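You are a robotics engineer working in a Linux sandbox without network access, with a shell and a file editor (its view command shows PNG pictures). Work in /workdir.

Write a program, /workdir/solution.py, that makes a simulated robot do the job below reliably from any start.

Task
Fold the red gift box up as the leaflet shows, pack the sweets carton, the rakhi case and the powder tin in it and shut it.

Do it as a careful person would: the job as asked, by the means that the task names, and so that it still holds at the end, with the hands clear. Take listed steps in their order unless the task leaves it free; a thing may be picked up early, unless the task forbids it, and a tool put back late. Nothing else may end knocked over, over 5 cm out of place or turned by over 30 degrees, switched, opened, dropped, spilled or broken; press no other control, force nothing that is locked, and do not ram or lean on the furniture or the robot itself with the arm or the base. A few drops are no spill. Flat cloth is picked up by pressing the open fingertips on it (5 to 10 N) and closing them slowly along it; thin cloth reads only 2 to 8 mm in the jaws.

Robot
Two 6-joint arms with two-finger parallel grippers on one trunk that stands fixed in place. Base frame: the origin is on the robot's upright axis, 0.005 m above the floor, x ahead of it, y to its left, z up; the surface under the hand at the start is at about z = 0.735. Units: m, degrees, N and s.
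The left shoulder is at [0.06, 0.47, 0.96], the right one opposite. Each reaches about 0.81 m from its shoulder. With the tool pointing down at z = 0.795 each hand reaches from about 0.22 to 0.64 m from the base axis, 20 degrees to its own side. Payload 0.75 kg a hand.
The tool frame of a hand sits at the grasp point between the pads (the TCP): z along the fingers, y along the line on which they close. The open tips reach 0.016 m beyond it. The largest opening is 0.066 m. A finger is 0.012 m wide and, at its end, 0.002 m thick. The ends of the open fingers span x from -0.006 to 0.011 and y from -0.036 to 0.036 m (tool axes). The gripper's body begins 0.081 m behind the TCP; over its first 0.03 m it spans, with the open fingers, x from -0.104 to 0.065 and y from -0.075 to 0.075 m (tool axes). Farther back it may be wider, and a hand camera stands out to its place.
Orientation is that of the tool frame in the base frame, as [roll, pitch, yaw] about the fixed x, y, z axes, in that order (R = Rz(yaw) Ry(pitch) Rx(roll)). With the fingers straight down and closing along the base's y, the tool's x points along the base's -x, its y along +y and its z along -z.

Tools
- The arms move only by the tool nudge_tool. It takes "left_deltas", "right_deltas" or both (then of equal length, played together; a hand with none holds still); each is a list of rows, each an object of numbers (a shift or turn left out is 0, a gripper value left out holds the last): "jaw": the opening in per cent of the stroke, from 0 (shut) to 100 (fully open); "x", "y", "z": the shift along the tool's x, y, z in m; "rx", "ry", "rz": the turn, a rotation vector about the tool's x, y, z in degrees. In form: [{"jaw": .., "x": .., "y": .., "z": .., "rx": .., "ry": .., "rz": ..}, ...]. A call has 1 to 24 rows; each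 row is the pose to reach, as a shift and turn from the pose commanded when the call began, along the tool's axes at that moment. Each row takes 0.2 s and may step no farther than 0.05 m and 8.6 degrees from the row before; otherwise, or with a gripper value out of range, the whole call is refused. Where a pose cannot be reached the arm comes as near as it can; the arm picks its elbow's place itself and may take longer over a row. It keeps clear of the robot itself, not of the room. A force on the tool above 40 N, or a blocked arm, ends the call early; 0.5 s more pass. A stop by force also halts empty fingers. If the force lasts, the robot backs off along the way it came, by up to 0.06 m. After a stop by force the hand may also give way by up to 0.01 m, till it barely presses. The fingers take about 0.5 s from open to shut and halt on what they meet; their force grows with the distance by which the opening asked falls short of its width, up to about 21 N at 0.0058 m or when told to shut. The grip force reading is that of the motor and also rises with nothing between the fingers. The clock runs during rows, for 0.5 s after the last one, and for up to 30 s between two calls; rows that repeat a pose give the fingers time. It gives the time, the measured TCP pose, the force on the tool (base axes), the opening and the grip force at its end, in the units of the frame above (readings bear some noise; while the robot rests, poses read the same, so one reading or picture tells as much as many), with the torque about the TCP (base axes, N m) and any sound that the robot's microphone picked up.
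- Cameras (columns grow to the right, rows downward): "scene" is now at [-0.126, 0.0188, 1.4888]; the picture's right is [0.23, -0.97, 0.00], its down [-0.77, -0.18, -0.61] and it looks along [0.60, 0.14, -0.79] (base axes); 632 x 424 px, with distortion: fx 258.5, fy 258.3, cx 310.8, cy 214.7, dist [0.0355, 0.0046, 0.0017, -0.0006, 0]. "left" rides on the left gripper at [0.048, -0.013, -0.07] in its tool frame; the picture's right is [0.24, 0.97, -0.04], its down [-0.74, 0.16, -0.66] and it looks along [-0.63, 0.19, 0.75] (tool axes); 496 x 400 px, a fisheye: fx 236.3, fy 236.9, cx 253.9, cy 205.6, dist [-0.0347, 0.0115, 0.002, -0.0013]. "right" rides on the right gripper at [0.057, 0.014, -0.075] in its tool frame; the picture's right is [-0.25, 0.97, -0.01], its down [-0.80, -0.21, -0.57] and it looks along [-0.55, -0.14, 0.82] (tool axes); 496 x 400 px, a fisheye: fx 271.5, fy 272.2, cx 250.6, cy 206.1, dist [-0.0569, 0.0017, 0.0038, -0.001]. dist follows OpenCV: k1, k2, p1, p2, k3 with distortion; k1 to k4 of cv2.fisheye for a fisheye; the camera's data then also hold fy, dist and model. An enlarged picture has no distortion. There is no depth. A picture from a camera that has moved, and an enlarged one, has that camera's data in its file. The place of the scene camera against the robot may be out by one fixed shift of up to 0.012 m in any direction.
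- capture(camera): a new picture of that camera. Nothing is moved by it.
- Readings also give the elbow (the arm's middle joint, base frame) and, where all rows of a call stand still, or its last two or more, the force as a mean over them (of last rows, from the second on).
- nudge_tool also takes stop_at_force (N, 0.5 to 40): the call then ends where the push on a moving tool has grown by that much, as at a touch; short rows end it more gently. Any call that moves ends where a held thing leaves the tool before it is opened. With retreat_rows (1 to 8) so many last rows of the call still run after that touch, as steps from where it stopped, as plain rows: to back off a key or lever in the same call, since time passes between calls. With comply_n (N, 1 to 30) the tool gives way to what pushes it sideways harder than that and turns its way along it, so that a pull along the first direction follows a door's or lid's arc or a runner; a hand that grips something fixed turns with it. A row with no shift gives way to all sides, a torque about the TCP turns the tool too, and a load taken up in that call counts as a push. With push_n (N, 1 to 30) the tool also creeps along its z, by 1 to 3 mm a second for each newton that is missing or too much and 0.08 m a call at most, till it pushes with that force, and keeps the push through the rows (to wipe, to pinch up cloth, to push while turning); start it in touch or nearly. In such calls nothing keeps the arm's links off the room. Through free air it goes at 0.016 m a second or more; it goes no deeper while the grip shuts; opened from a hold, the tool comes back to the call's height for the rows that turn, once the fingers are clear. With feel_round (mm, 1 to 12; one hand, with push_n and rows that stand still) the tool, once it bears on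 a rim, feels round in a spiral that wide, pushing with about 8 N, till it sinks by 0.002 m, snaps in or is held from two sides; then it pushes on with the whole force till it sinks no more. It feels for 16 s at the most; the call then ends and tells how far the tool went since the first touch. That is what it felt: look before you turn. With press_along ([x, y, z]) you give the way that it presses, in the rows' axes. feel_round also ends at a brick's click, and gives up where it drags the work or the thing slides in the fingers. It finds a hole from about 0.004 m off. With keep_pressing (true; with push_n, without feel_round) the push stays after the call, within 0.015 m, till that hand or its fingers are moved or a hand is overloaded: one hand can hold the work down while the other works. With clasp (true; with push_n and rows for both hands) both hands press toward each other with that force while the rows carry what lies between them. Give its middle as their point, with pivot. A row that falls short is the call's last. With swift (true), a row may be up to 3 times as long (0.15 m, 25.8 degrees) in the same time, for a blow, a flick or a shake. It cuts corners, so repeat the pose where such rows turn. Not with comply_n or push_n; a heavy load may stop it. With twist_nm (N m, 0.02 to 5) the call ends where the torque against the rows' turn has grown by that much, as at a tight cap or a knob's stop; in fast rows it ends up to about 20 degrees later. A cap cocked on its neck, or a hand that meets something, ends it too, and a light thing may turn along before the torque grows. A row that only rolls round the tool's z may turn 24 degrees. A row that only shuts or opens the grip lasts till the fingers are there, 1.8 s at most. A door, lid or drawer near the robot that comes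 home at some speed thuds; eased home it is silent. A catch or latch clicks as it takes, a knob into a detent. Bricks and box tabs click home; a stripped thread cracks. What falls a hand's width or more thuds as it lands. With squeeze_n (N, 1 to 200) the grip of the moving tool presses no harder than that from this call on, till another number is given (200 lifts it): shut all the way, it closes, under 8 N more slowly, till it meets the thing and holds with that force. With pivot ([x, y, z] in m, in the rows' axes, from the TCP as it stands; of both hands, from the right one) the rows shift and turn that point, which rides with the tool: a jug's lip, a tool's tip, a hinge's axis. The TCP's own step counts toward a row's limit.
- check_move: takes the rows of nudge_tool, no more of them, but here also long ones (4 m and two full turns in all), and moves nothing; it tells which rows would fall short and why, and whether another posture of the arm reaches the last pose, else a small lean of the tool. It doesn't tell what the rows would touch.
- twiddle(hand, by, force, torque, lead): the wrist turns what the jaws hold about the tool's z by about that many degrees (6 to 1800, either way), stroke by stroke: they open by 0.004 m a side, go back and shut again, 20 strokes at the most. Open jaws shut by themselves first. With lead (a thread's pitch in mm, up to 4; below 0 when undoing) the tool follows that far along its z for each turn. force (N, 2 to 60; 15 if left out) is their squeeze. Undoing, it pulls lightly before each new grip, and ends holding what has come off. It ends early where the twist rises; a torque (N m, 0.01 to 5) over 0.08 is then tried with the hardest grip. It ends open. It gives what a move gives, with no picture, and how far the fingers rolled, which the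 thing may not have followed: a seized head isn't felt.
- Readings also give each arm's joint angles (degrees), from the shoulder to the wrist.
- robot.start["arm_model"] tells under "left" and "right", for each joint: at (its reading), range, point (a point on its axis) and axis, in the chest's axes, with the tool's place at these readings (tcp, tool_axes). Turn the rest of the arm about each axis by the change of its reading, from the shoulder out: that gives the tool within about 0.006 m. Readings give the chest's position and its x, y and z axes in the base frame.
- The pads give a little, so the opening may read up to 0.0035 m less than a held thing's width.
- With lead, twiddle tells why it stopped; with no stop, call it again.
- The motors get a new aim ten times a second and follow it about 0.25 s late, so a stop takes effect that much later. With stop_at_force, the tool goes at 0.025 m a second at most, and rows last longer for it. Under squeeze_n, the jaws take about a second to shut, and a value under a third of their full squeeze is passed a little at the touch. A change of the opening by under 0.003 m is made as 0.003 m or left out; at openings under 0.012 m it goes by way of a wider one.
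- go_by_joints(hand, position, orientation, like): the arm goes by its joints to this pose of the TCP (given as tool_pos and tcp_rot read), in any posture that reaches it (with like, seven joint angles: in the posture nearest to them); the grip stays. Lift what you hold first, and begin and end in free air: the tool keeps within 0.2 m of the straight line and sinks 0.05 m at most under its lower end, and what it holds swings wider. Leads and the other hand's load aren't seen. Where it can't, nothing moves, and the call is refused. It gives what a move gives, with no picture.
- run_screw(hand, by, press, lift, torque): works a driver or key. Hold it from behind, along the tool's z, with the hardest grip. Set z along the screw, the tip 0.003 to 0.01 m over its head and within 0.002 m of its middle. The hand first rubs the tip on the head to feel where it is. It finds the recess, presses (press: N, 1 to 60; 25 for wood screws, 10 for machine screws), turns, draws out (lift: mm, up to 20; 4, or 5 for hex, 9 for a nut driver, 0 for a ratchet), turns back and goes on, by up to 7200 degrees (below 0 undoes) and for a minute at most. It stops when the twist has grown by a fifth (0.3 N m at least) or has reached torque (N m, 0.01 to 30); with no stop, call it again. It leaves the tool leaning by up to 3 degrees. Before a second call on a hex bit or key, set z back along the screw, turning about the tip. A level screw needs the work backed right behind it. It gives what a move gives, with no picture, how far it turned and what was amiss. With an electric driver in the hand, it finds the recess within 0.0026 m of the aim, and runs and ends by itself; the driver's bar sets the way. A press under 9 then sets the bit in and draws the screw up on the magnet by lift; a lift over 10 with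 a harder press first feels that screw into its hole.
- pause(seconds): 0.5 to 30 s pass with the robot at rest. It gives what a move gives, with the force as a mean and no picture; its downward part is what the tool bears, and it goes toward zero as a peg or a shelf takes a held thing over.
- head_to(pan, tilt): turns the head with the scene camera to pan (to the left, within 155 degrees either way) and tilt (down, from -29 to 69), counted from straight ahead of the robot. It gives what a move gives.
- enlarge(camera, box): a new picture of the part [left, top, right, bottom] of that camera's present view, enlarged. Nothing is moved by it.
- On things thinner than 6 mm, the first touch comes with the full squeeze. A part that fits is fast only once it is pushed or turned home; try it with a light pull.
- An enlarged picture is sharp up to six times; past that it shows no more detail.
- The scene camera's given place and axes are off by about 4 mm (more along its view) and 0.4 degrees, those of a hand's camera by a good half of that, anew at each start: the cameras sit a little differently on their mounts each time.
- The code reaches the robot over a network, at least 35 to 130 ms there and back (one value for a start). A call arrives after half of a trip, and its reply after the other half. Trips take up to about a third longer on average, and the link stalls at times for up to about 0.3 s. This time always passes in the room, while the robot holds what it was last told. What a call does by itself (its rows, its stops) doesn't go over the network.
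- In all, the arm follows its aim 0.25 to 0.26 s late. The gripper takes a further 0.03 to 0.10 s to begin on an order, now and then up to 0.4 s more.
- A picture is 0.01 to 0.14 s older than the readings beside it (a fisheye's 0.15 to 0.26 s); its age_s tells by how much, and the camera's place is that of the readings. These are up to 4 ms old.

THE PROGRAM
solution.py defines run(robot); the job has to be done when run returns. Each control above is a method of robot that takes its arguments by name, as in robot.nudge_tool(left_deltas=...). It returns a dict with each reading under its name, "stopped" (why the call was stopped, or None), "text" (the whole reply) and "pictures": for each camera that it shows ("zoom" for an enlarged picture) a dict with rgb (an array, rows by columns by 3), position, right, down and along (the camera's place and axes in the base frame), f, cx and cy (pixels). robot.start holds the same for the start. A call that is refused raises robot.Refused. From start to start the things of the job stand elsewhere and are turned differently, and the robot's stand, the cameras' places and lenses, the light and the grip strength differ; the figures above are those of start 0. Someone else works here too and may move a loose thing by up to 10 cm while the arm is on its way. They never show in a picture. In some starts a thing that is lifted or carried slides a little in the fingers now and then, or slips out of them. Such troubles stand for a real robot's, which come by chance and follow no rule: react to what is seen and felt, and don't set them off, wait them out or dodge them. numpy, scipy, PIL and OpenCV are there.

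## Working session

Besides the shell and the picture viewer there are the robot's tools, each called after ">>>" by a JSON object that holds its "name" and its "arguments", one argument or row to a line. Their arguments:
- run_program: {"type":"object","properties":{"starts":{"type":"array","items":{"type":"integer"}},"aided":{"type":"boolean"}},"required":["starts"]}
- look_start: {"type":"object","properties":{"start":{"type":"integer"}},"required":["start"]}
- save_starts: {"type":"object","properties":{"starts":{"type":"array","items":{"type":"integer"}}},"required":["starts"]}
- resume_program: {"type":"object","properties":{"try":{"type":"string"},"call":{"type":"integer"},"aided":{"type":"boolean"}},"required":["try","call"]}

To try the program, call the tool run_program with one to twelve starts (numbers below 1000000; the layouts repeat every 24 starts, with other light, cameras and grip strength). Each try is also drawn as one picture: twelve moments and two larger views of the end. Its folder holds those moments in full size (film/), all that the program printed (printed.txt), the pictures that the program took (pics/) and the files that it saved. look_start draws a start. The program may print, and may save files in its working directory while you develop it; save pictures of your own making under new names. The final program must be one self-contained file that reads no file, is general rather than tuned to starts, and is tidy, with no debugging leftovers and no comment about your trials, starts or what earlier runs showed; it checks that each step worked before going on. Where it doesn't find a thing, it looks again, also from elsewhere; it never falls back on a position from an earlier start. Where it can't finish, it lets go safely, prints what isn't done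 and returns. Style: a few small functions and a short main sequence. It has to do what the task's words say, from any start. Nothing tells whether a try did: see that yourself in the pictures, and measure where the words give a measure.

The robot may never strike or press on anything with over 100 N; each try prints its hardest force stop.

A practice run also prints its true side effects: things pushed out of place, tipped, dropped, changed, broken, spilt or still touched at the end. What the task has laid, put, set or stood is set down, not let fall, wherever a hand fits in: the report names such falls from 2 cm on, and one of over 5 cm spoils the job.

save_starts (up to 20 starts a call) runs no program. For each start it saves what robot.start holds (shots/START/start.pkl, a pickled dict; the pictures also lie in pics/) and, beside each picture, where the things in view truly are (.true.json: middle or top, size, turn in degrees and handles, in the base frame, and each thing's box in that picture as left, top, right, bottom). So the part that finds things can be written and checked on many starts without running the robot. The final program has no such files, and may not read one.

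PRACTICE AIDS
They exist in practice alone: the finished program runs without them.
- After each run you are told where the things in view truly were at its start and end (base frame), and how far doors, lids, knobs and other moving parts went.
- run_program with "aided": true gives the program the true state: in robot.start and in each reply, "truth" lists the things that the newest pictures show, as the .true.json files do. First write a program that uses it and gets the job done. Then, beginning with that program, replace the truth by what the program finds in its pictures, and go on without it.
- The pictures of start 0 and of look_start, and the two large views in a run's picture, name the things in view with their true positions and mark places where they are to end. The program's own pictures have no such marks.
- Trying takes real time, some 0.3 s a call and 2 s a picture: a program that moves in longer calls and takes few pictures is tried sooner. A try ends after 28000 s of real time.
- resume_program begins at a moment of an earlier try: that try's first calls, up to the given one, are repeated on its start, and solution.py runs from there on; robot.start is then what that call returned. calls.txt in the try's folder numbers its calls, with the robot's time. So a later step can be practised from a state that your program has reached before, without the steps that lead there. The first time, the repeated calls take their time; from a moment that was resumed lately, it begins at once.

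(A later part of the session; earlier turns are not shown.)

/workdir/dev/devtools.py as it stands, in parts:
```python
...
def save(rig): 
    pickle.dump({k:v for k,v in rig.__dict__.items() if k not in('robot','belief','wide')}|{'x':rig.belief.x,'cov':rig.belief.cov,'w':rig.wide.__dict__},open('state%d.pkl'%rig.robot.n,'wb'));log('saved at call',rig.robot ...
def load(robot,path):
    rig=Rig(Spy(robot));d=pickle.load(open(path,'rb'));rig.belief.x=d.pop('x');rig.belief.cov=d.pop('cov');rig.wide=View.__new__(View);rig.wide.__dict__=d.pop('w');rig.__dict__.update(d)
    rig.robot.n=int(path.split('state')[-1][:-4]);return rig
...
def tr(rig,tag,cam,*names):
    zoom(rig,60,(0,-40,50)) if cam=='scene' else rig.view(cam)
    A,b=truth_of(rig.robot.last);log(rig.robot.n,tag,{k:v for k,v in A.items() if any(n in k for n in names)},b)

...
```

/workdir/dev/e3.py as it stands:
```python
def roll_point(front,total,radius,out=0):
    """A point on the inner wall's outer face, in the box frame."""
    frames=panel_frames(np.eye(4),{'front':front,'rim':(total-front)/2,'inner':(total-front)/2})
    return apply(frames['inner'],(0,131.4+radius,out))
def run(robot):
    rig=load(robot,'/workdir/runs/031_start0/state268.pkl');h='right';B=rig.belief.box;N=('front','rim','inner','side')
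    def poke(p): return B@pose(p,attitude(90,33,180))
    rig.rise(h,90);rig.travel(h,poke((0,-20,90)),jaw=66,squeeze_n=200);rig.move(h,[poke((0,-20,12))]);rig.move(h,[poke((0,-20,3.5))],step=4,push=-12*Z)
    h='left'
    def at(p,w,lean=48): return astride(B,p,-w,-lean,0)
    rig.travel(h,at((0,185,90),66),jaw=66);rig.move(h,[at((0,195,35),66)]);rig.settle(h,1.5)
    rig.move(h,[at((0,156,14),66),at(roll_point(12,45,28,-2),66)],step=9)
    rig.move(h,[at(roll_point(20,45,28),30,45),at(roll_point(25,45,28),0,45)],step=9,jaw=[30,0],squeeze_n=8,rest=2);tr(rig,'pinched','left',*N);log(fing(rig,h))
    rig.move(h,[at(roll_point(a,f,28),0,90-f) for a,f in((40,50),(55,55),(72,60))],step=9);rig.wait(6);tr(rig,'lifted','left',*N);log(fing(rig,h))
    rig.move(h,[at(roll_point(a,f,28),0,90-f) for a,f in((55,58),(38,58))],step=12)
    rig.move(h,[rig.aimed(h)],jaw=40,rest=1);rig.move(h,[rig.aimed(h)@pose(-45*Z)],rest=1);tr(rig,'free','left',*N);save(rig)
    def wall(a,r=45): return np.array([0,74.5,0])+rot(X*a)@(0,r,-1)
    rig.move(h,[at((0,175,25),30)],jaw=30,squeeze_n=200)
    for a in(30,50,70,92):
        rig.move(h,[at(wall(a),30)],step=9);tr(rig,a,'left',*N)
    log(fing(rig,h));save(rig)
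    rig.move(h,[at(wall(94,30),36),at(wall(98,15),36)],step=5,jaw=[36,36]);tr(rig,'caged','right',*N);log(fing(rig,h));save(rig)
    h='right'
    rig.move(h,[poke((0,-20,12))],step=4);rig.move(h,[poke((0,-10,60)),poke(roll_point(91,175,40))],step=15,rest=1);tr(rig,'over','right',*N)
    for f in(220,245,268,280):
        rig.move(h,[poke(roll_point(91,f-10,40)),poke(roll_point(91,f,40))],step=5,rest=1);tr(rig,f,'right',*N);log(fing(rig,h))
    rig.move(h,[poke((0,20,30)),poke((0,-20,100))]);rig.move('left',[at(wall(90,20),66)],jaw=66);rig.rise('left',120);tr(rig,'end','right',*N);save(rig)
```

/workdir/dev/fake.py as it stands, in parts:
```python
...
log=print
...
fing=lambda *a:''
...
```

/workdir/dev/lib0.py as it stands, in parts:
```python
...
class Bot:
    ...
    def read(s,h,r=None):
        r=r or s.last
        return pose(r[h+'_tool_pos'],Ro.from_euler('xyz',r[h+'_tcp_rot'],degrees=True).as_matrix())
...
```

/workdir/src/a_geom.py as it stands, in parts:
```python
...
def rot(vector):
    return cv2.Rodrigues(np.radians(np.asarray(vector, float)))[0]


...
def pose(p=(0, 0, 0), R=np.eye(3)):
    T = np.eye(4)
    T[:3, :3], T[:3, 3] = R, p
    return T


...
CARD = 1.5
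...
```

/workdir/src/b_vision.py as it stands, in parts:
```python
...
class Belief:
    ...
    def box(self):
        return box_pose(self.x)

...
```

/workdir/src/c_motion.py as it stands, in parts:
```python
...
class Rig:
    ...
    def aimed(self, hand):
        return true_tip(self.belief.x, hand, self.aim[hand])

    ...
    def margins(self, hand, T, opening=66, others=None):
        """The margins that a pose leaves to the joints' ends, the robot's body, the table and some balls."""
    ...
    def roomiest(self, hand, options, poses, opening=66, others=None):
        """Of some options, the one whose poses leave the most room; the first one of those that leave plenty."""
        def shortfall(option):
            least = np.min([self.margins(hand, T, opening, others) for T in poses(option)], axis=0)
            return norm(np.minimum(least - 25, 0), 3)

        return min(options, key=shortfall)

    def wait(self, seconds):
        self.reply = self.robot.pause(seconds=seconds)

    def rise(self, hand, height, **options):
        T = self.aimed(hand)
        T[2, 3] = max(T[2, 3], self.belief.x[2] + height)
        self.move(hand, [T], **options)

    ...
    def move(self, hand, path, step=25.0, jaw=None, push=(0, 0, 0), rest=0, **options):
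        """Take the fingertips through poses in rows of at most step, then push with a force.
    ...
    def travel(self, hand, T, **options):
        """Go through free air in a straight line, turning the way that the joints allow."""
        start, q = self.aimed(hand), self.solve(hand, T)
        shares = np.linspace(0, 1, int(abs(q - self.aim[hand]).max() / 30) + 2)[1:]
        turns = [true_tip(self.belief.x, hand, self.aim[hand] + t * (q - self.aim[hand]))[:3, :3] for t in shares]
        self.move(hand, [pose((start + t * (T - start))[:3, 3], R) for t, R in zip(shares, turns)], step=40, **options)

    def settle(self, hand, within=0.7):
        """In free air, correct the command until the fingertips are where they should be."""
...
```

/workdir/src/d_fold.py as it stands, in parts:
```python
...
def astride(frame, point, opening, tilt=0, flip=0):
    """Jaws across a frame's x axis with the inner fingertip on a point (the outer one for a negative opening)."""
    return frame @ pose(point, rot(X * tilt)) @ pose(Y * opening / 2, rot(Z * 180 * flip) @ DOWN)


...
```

>>> {"name": "resume_program", "arguments": {
  "try": "031_start0",
  "call": 268,
  "aided": true
}}

```text
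start 0: the program ran to its end; ended at 498 s after 44 calls; force stops 0; side effects: gift front is still touched; picture: runs/033_start0/film.png
truly, at the start (base frame, m): red gift box middle [0.392, -0.141, 0.736], turned -170.0 degrees; sweets carton middle [0.325, 0.17, 0.755], turned 86.0 degrees; red gift box inside top [0.392, -0.143, 0.737], turned -170.0 degrees; rakhi case middle [0.399, 0.114, 0.754], turned 105.0 degrees; powder tin middle [0.504, 0.105, 0.755], turned 9.0 degrees; small project board middle [0.41, 0.135, 0.741], turned 84.0 degrees; red gift box back wall middle [0.41, -0.241, 0.736], turned to 0.0 degrees (shut 90.0, open 0.0); red gift box inner wall middle [0.364, 0.013, 0.736], turned to -0.0 degrees (shut 90.0, open 0.0); red gift box lid middle [0.427, -0.336, 0.736], turned to -0.0 degrees (shut 90.0, open 0.0); red gift box wall top middle [0.369, -0.014, 0.736], turned to -0.1 degrees (shut 90.0, open 0.0); red gift box left back ear middle [0.524, -0.219, 0.736], turned to 0.0 degrees (shut 90.0, open 0.0); red gift box right back ear middle [0.295, -0.26, 0.736], turned to 0.0 degrees (shut 90.0, open 0.0); red gift box front wall middle [0.374, -0.042, 0.736], turned to 0.0 degrees (shut 90.0, open 0.0); red gift box left side middle [0.507, -0.121, 0.736], turned to 0.1 degrees (shut 90.0, open 0.0); red gift box left lid wing middle [0.533, -0.321, 0.736], turned to 0.0 degrees (shut 90.0, open 0.0); red gift box right side middle [0.277, -0.162, 0.736], turned to -0.0 degrees (shut 90.0, open 0.0)
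truly, at the end (base frame, m): red gift box middle [0.384, -0.226, 0.784], turned 180.0 degrees; sweets carton middle [0.323, 0.169, 0.754], turned 84.0 degrees; red gift box inside top [0.384, -0.227, 0.785], turned 180.0 degrees; rakhi case middle [0.395, 0.112, 0.753], turned 103.0 degrees; powder tin middle [0.5, 0.103, 0.753], turned 8.0 degrees; red gift box wall top middle [0.384, -0.118, 0.842], turned to 0.4 degrees (shut 90.0, open 0.0); red gift box inner wall middle [0.385, -0.107, 0.867], turned to 14.6 degrees (shut 90.0, open 0.0); red gift box front wall middle [0.384, -0.136, 0.82], turned to 39.7 degrees (shut 90.0, open 0.0); red gift box left front ear middle [0.456, -0.152, 0.833], turned to 69.8 degrees (shut 90.0, open 0.0); red gift box right front ear middle [0.319, -0.155, 0.828], turned to 79.1 degrees (shut 90.0, open 0.0); red gift box left side middle [0.482, -0.231, 0.809], turned to 73.5 degrees (shut 90.0, open 0.0); red gift box right side middle [0.29, -0.23, 0.81], turned to 82.7 degrees (shut 90.0, open 0.0); red gift box back wall middle [0.384, -0.324, 0.765], turned to 1.7 degrees (shut 90.0, open 0.0); red gift box left back ear middle [0.483, -0.329, 0.788], turned to -1.2 degrees (shut 90.0, open 0.0); red gift box right back ear middle [0.289, -0.328, 0.789], turned to -0.5 degrees (shut 90.0, open 0.0); red gift box lid middle [0.383, -0.42, 0.751], turned to 2.4 degrees (shut 90.0, open 0.0)
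truly, parts that move: red gift box back wall turns from 90 (shut) to 0 (open) degrees: 0 at the start, 0 to 1.7 on the way, 1.7 at the end; red gift box inner wall turns from 90 (shut) to 0 (open) degrees: -0 at the start, -4.8 to 63.2 on the way, 14.6 at the end; red gift box lid turns from 90 (shut) to 0 (open) degrees: -0 at the start, -0 to 2.4 on the way, 2.4 at the end; red gift box wall top turns from 90 (shut) to 0 (open) degrees: -0.1 at the start, -6.9 to 7.5 on the way, 0.4 at the end; red gift box left back ear turns from 90 (shut) to 0 (open) degrees: 0 at the start, -1.2 to 0 on the way, -1.2 at the end; red gift box right back ear turns from 90 (shut) to 0 (open) degrees: 0 at the start, -0.5 to 0 on the way, -0.5 at the end; red gift box front wall turns from 90 (shut) to 0 (open) degrees: 0 at the start, 0 to 82.7 on the way, 39.7 at the end; red gift box left side turns from 90 (shut) to 0 (open) degrees: 0.1 at the start, 0.1 to 81.6 on the way, 73.5 at the end
```

```bash
cd /workdir && cat $(ls -d runs/*|tail -1)/log.txt
```

```text
279 pinched {'inner': 44.1, 'rim': 1.9, 'front': 2.5, 'far side': 81.6, 'near side': 85.6, 'far front ear': 83.5, 'near front ear': 82.8} ([0.389, -0.205, 0.736], 1.0, 0)
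[  2.2 159.2  32.2] [  2.3 134.5  56.9] w35.0 F0.1 [ 7 -8 -7]
282 lifted {'inner': 62.7, 'rim': 7.5, 'front': 32.2, 'far front ear': 83.5, 'far side': 81.6, 'near side': 85.6, 'near front ear': 82.8} ([0.389, -0.205, 0.736], 1.0, 0)
[  3.2 113.7  74.3] [  3.2 109.1  76.9] w5.3 F8.8 [-12  18   1]
286 free {'inner': 41.1, 'far side': 81.6, 'near side': 85.6, 'rim': 1.3, 'front': 14.9, 'far front ear': 83.5, 'near front ear': 82.8} ([0.389, -0.205, 0.736], 1.0, 0)
saved at call 286
289 30 {'inner': 41.1, 'rim': 1.5, 'front': 24.8, 'far front ear': 83.4, 'near front ear': 82.7, 'far side': 81.6, 'near side': 85.6} ([0.389, -0.207, 0.736], 0.0, 0)
291 50 {'inner': 41.0, 'rim': 1.5, 'front': 39.5, 'far front ear': 83.4, 'near front ear': 82.7, 'far side': 81.6, 'near side': 85.6} ([0.389, -0.207, 0.736], 0.0, 0)
293 70 {'rim': -4.0, 'inner': 22.2, 'front': 59.1, 'far front ear': 83.4, 'near front ear': 84.7, 'far side': 81.6, 'near side': 83.9} ([0.389, -0.207, 0.736], 0.0, 0)
295 92 {'rim': -6.9, 'inner': -4.8, 'front': 82.7, 'far front ear': 88.1, 'near front ear': 88.4, 'far side': 80.3, 'near side': 83.0} ([0.389, -0.207, 0.736], 0.0, 0)
[ 6.4 79.3 44.2] [ 6.7 60.3 65.1] w28.3 F1.4 [-10  15   6]
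saved at call 295
297 caged {'front': 60.9, 'rim': -0.5, 'inner': 11.2, 'far front ear': 83.9, 'near front ear': 84.5, 'far side': 80.2, 'near side': 82.9} ([0.389, -0.207, 0.736], 0.0, 0)
[ 7.2 79.6 11.6] [ 7.5 55.3 38.1] w36.0 F0.8 [-9 14  7]
saved at call 297
300 over {'front': 41.2, 'rim': 0.4, 'inner': 14.6, 'far front ear': 83.8, 'near front ear': 83.2, 'far side': 80.2, 'near side': 82.9} ([0.388, -0.219, 0.736], 2.0, 0)
302 220 {'front': 41.2, 'rim': 0.4, 'inner': 14.6, 'far front ear': 83.8, 'near front ear': 83.2, 'far side': 80.2, 'near side': 82.9} ([0.388, -0.219, 0.736], 2.0, 0)
[34.7 37.  30.7] [-30.8  36.8  30.2] w65.5 F0.1 [-5 -4  4]
304 245 {'front': 41.2, 'rim': 0.4, 'inner': 14.6, 'far front ear': 83.8, 'near front ear': 83.2, 'far side': 80.2, 'near side': 82.9} ([0.388, -0.219, 0.736], 2.0, 0)
[35.1 51.4 19. ] [-30.4  51.5  18.3] w65.5 F0.0 [-4 -4  4]
306 268 {'front': 41.2, 'rim': 0.4, 'inner': 14.6, 'far front ear': 74.8, 'near front ear': 79.6, 'far side': 78.6, 'near side': 82.9} ([0.388, -0.219, 0.736], 2.0, 0)
[34.3 66.6 13.8] [-31.2  66.8  13.2] w65.5 F0.0 [-6 -5  3]
308 280 {'front': 41.4, 'rim': 0.4, 'inner': 14.6, 'far front ear': 69.8, 'near front ear': 79.3, 'far side': 73.5, 'near side': 82.8} ([0.385, -0.218, 0.736], 0.0, 0)
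[36.9 71.7 13.1] [-28.6  72.3  12.4] w65.5 F0.0 [-5 -6  4]
312 end {'rim': 0.4, 'inner': 14.6, 'front': 39.7, 'far front ear': 69.8, 'near front ear': 79.1, 'far side': 73.5, 'near side': 82.7} ([0.384, -0.226, 0.784], 0.0, 12)
saved at call 312
```

```bash
cd /workdir && python3 - <<'E'
s=open('dev/e3.py').read()
a=s.index("    rig.travel(h,at((0,185,90)");b=s.index("    for a in(30,50")
s=s[:a]+'''    T=astride(B,roll_point(0,42,25),0,-38)
    rig.travel(h,T@pose(-90*Z),jaw=30);rig.move(h,[T@pose(-35*Z)]);rig.settle(h,1.5)
    rig.move(h,[T],step=9);rig.move(h,[T],jaw=14,rest=1);tr(rig,'in','left',*N);log(fing(rig,h))
    for a,f in((15,65),(40,85),(68,100)):
        rig.move(h,[at(roll_point(a,f,25),14,38-a/9)],step=9);tr(rig,(a,f),'left',*N);log(fing(rig,h))
    rig.wait(6);save(rig)
    rig.move(h,[at(roll_point(36,75,25,-7),14,30)],step=12)
    rig.move(h,[rig.aimed(h)@pose(-45*Z)],rest=1,jaw=30);tr(rig,'free','left',*N);save(rig)
    def wall(a,r=45): return np.array([0,74.5,0])+rot(X*a)@(0,r,-1)
    rig.move(h,[at((0,195,90),30),at((0,175,25),30)],jaw=30,squeeze_n=200);rig.settle(h,1.5)
'''+s[b:].replace("(30,50,70,92)","(35,55,75,97)").replace("wall(94,30)","wall(98,30)").replace("wall(98,15)","wall(102,18)").replace("rig.move('left',[at(wall(90,20),66)],jaw=66);rig.rise('left',120)","rig.move('left',[at(wall(90,20),66),at((0,150,100),66)],jaw=66)")
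open('dev/e3.py','w').write(s)
E
./mk dev/e3.py;python3 dev/fake.py 2>&1 | grep . | tail -20 | cut -c1-200
```

```text
  tight left 1 table line ['<module>25', 'run829'] [ 0.  59.7 31.2] [-54.5  62.   55.2 -53.4  30.7 -15.6]
  tight right 5 arm line ['<module>25', 'run833'] [-0.  51.2 17.8] [ 30.8  32.7 113.2  62.8  30.4  64.5]
  tight right -10 arm line ['<module>25', 'run833'] [-0.  66.5 12.8] [ 32.8  34.3 111.1  63.   29.6  66.1]
  tight right -16 arm line ['<module>25', 'run833'] [-0.  74.9 12.7] [ 33.8  34.8 110.   62.5  29.4  67.7]
  tight right 0 arm line ['<module>25', 'run834'] [  0. -20. 100.] [ 20.8  16.5 119.6  49.3  41.3  71.6]
time 51.399999999999984
```

>>> {"name": "resume_program", "arguments": {
  "try": "031_start0",
  "call": 268,
  "aided": true
}}

```text
start 0: the program crashed; ended at 491 s after 39 calls; force stops 1, the hardest at 40 N; side effects: gift front is still touched; gift inner is still touched; picture: runs/034_start0/film.png
truly, at the start (base frame, m): red gift box middle [0.392, -0.141, 0.736], turned -170.0 degrees; sweets carton middle [0.325, 0.17, 0.755], turned 86.0 degrees; red gift box inside top [0.392, -0.143, 0.737], turned -170.0 degrees; rakhi case middle [0.399, 0.114, 0.754], turned 105.0 degrees; powder tin middle [0.504, 0.105, 0.755], turned 9.0 degrees; small project board middle [0.41, 0.135, 0.741], turned 84.0 degrees; red gift box back wall middle [0.41, -0.241, 0.736], turned to 0.0 degrees (shut 90.0, open 0.0); red gift box inner wall middle [0.364, 0.013, 0.736], turned to -0.0 degrees (shut 90.0, open 0.0); red gift box lid middle [0.427, -0.336, 0.736], turned to -0.0 degrees (shut 90.0, open 0.0); red gift box wall top middle [0.369, -0.014, 0.736], turned to -0.1 degrees (shut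 90.0, open 0.0); red gift box left back ear middle [0.524, -0.219, 0.736], turned to 0.0 degrees (shut 90.0, open 0.0); red gift box right back ear middle [0.295, -0.26, 0.736], turned to 0.0 degrees (shut 90.0, open 0.0); red gift box front wall middle [0.374, -0.042, 0.736], turned to 0.0 degrees (shut 90.0, open 0.0); red gift box left side middle [0.507, -0.121, 0.736], turned to 0.1 degrees (shut 90.0, open 0.0); red gift box left lid wing middle [0.533, -0.321, 0.736], turned to 0.0 degrees (shut 90.0, open 0.0); red gift box right side middle [0.277, -0.162, 0.736], turned to -0.0 degrees (shut 90.0, open 0.0)
truly, at the end (base frame, m): red gift box middle [0.393, -0.205, 0.736], turned 180.0 degrees; sweets carton middle [0.323, 0.169, 0.754], turned 84.0 degrees; red gift box inside top [0.393, -0.207, 0.737], turned 180.0 degrees; rakhi case middle [0.395, 0.112, 0.753], turned 103.0 degrees; powder tin middle [0.5, 0.103, 0.753], turned 8.0 degrees; red gift box wall top middle [0.394, -0.133, 0.79], turned to 8.7 degrees (shut 90.0, open 0.0); red gift box inner wall middle [0.394, -0.159, 0.791], turned to 83.1 degrees (shut 90.0, open 0.0); red gift box front wall middle [0.394, -0.132, 0.762], turned to 92.3 degrees (shut 90.0, open 0.0); red gift box right front ear middle [0.327, -0.142, 0.765], turned to 107.7 degrees (shut 90.0, open 0.0); red gift box left side middle [0.487, -0.206, 0.762], turned to 82.7 degrees (shut 90.0, open 0.0); red gift box right side middle [0.299, -0.205, 0.762], turned to 82.8 degrees (shut 90.0, open 0.0); red gift box back wall middle [0.392, -0.306, 0.736], turned to 0.0 degrees (shut 90.0, open 0.0); red gift box left back ear middle [0.487, -0.306, 0.761], turned to -1.2 degrees (shut 90.0, open 0.0); red gift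 box right back ear middle [0.298, -0.305, 0.761], turned to -0.5 degrees (shut 90.0, open 0.0); red gift box lid middle [0.392, -0.403, 0.736], turned to -0.0 degrees (shut 90.0, open 0.0); red gift box left lid wing middle [0.499, -0.407, 0.736], turned to 0.0 degrees (shut 90.0, open 0.0)
truly, parts that move: red gift box back wall turns from 90 (shut) to 0 (open) degrees: 0 at the start, 0 to 0 on the way, 0 at the end; red gift box inner wall turns from 90 (shut) to 0 (open) degrees: -0 at the start, -0 to 83.2 on the way, 83.1 at the end; red gift box lid turns from 90 (shut) to 0 (open) degrees: -0 at the start, -0 to -0 on the way, -0 at the end; red gift box wall top turns from 90 (shut) to 0 (open) degrees: -0.1 at the start, -0.1 to 11.6 on the way, 8.7 at the end; red gift box left back ear turns from 90 (shut) to 0 (open) degrees: 0 at the start, -1.2 to 0 on the way, -1.2 at the end; red gift box right back ear turns from 90 (shut) to 0 (open) degrees: 0 at the start, -0.5 to 0 on the way, -0.5 at the end; red gift box front wall turns from 90 (shut) to 0 (open) degrees: 0 at the start, 0 to 93.1 on the way, 92.3 at the end; red gift box left side turns from 90 (shut) to 0 (open) degrees: 0.1 at the start, 0.1 to 82.7 on the way, 82.7 at the end
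Traceback (most recent call last):
  File "solution.py", line 833, in run
    rig.move(h,[poke(roll_point(91,f-10,40)),poke(roll_point(91,f,40))],step=5,rest=1);tr(rig,f,'right',*N);log(fing(rig,h))
    ~~~~~~~~^^^^^^^^^^^^^^^^^^^^^^^^^^^^^^^^^^^^^^^^^^^^^^^^^^^^^^^^^^^^^^^^^^^^^^^^^^
  File "solution.py", line 505, in move
    self.send(hand, rows + rows[-1:] * rest, options)
    ~~~~~~~~~^^^^^^^^^^^^^^^^^^^^^^^^^^^^^^^^^^^^^^^^
  File "solution.py", line 550, in send
    raise Failed(why)
<run_path>.Failed: stopped in row 7 (right hand): the force on the tool passed its limit at 40 N (the readings are from after the stop); the commanded pose is now the measured one
```

```bash
cd /workdir && cat $(ls -d runs/*|tail -1)/log.txt | sed "s/'//g;s/front ear/fe/g;s/side/s/g"
```

```text
279 in {inner: 40.9, rim: 1.3, front: 0.0, far s: 81.6, near s: 85.6, far fe: 83.5, near fe: 82.8} ([0.389, -0.205, 0.736], 1.0, 0)
[  0.6 156.4  14.1] [  0.7 145.4  22.7] w14.0 F0.1 [-9 10  4]
281 (15, 65) {inner: 51.2, rim: 4.1, front: 12.0, far fe: 83.5, far s: 81.6, near s: 85.6, near fe: 82.8} ([0.389, -0.205, 0.736], 1.0, 0)
[  1.5 142.2  38. ] [  1.5 130.6  46.4] w14.3 F0.2 [ 4 -3 -7]
283 (40, 85) {inner: 58.9, rim: 6.1, front: 28.6, far fe: 83.5, far s: 81.6, near fe: 82.8, near s: 85.6} ([0.389, -0.205, 0.736], 1.0, 0)
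[  3.  123.7  60.1] [  3.1 111.7  67.8] w14.3 F0.6 [-11  16   2]
285 (68, 100) {inner: 72.8, rim: 9.4, front: 38.0, far fe: 83.5, far s: 81.6, near s: 85.6, near fe: 82.8} ([0.389, -0.205, 0.736], 1.0, 0)
[ 5.9 96.5 77.4] [ 6.  84.2 84.6] w14.3 F0.5 [-12  19   2]
saved at call 286
289 free {inner: 41.6, far s: 81.6, near s: 85.6, rim: 1.4, front: 18.6, far fe: 83.5, near fe: 82.8} ([0.389, -0.205, 0.736], 1.0, 0)
saved at call 289
295 35 {rim: 1.9, front: 71.7, inner: 42.0, far fe: 85.8, near fe: 86.7, far s: 80.7, near s: 83.3} ([0.389, -0.205, 0.736], 1.0, 0)
297 55 {rim: 1.9, front: 81.8, inner: 42.0, far fe: 87.9, near fe: 88.3, far s: 80.3, near s: 83.1} ([0.389, -0.205, 0.736], 1.0, 0)
299 75 {rim: 1.9, inner: 42.0, front: 90.0, far fe: 89.6, near fe: 89.6, far s: 80.3, near s: 83.1} ([0.389, -0.205, 0.736], 1.0, 0)
301 97 {rim: 6.7, inner: 57.8, front: 91.9, far fe: 99.5, near fe: 104.0, far s: 80.3, near s: 83.1} ([0.389, -0.205, 0.736], 1.0, 0)
[ 6.8 74.6 44.2] [ 7.1 54.4 66.5] w30.1 F0.1 [-11  15   5]
saved at call 301
303 caged {rim: 10.8, front: 93.0, inner: 73.4, far fe: 106.7, near fe: 114.2, far s: 80.6, near s: 83.1} ([0.39, -0.209, 0.736], 0.0, 0)
[13.3 71.6 30.7] [13.6 47.7 58.6] w36.7 F2.0 [-7 12 12]
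saved at call 303
306 over {rim: 11.6, inner: 76.4, front: 92.7, far fe: 107.0, near fe: 110.1, near s: 82.7, far s: 81.7} ([0.39, -0.209, 0.736], 0.0, 0)
  !! 307 stopped in row 7 (right hand): the force on the tool passed its limit at 40 N (the readings are from after the stop); the commanded pose is now the measured one
```

```bash
cd /workdir
cat > dev/e3.py <<'E'
def run(robot):
    rig=load(robot,'/workdir/runs/031_start0/state268.pkl');h='right';B=rig.belief.box;N=('front','rim','inner','side');down=-16*Z
    def pin(t,w,z=0,way=None): return astride(B,(0,8,CARD+z),w,t,flip if way is None else way)
    flip=rig.roomiest(h,(0,1),lambda way:[pin(t,50,0,way) for t in(20,35,50)]);log(flip)
    rig.rise(h,90);rig.travel(h,pin(30,0,90),jaw=0,squeeze_n=200);rig.move(h,[pin(30,0,12)]);rig.settle(h);rig.move(h,[pin(30,0)],step=4,push=down)
    h='left'
    def at(y,z,w=20,lean=40): return astride(B,(0,y,z),-w,-lean,0)
    rig.travel(h,at(200,90),jaw=20);rig.move(h,[at(200,9)]);rig.settle(h,1.5)
    for p in((170,9),(135,12),(110,25),(93,42),(82,51)):
        rig.move(h,[at(*p)],step=9);tr(rig,p,'left',*N)
    rig.settle(h,1.5);rig.move(h,[at(77,50)],step=3);tr(rig,'up','left',*N);log(fing(rig,h));save(rig)
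    rig.move(h,[at(77,32)],step=3,rest=1);tr(rig,'caged','left',*N);log(fing(rig,h));save(rig)
    h='right'
    for t,w in((46,15),(48,48),(35,50),(28,57),(26,66),(20,66)):
        rig.move(h,[pin(t,w)],step=4,jaw=[w],push=down,rest=1);tr(rig,(t,w),'left',*N);log(fing(rig,h))
    save(rig);rig.wait(6)
    rig.move(h,[pin(30,20)],step=4,jaw=[20],push=down);rig.move('left',[at(77,60,40),at(150,100,40)],jaw=40);tr(rig,'end','scene',*N);save(rig)
E
./mk dev/e3.py;python3 dev/fake.py 2>&1 | grep . | tail -20 | cut -c1-200
cat > lg <<'E'
#!/bin/bash
d=$(ls -d runs/${1}*|tail -1); cat $d/log.txt | sed "s/'//g;s/front ear/fe/g;s/back ear/be/g;s/side/s/g;s/near /n/g;s/far /f/g;s/: / /g;s/  */ /g"
E
chmod +x lg
```

```text
0
  tight left 4 table line ['<module>25', 'run813'] [ -0.  192.3  15.4] [-46.8  46.1  88.  -63.4  27.9   5.8]
  tight left 3 table line ['<module>25', 'run815'] [ -0.  162.3  15.4] [-49.1  49.4  80.9 -57.4  28.3  -2.9]
  tight left 4 table line ['<module>25', 'run815'] [ -0.  127.3  18.4] [-51.6  53.4  71.4 -49.5  30.  -13.8]
  tight right -14 table line ['<module>25', 'run820'] [ 0.  13.2  6.9] [ 20.2  36.7 118.8  84.8  41.3 -57.1]
  tight right -9 table line ['<module>25', 'run820'] [-0.  24.1 19.3] [ 21.1  35.6 118.6  86.   42.7 -56.5]
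  tight right 3 arm line ['<module>25', 'run820'] [-0.  28.5 15.8] [ 27.1  32.3 115.6  67.3  32.3 -33.5]
  tight right -7 arm line ['<module>25', 'run820'] [ 0.  33.2 14.9] [ 30.7  31.7 112.7  51.7  29.8 -15.5]
  tight right -14 arm line ['<module>25', 'run820'] [ 0.  37.7 16. ] [ 32.1  31.6 111.3  46.3  29.7  -9.1]
  tight right -17 arm line ['<module>25', 'run820'] [ 0.  39.  12.8] [ 34.8  32.2 108.4  32.3  30.6   6.1]
  tight right -7 arm line ['<module>25', 'run822'] [-0.  16.7  6.5] [ 27.6  32.4 115.2  58.8  30.  -25.6]
  tight left 1 arm line ['<module>25', 'run822'] [  0.  134.7 112.9] [-51.1  42.2  73.2 -39.9  37.1 -25.1]
time 38.19999999999999
```

```bash
cd /workdir && ls && wc -l src/*.py dev/*.py
```

```text
dev
lg
mk
pics
runs
shots
solution.py
src
start0
tmp
  186 src/a_geom.py
  196 src/b_vision.py
  194 src/c_motion.py
  154 src/d_fold.py
   75 dev/devtools.py
   26 dev/e1.py
   20 dev/e2.py
   17 dev/e3.py
   16 dev/e4.py
   27 dev/fake.py
   25 dev/kin0.py
   50 dev/lib0.py
   47 dev/vis0.py
 1033 total
```

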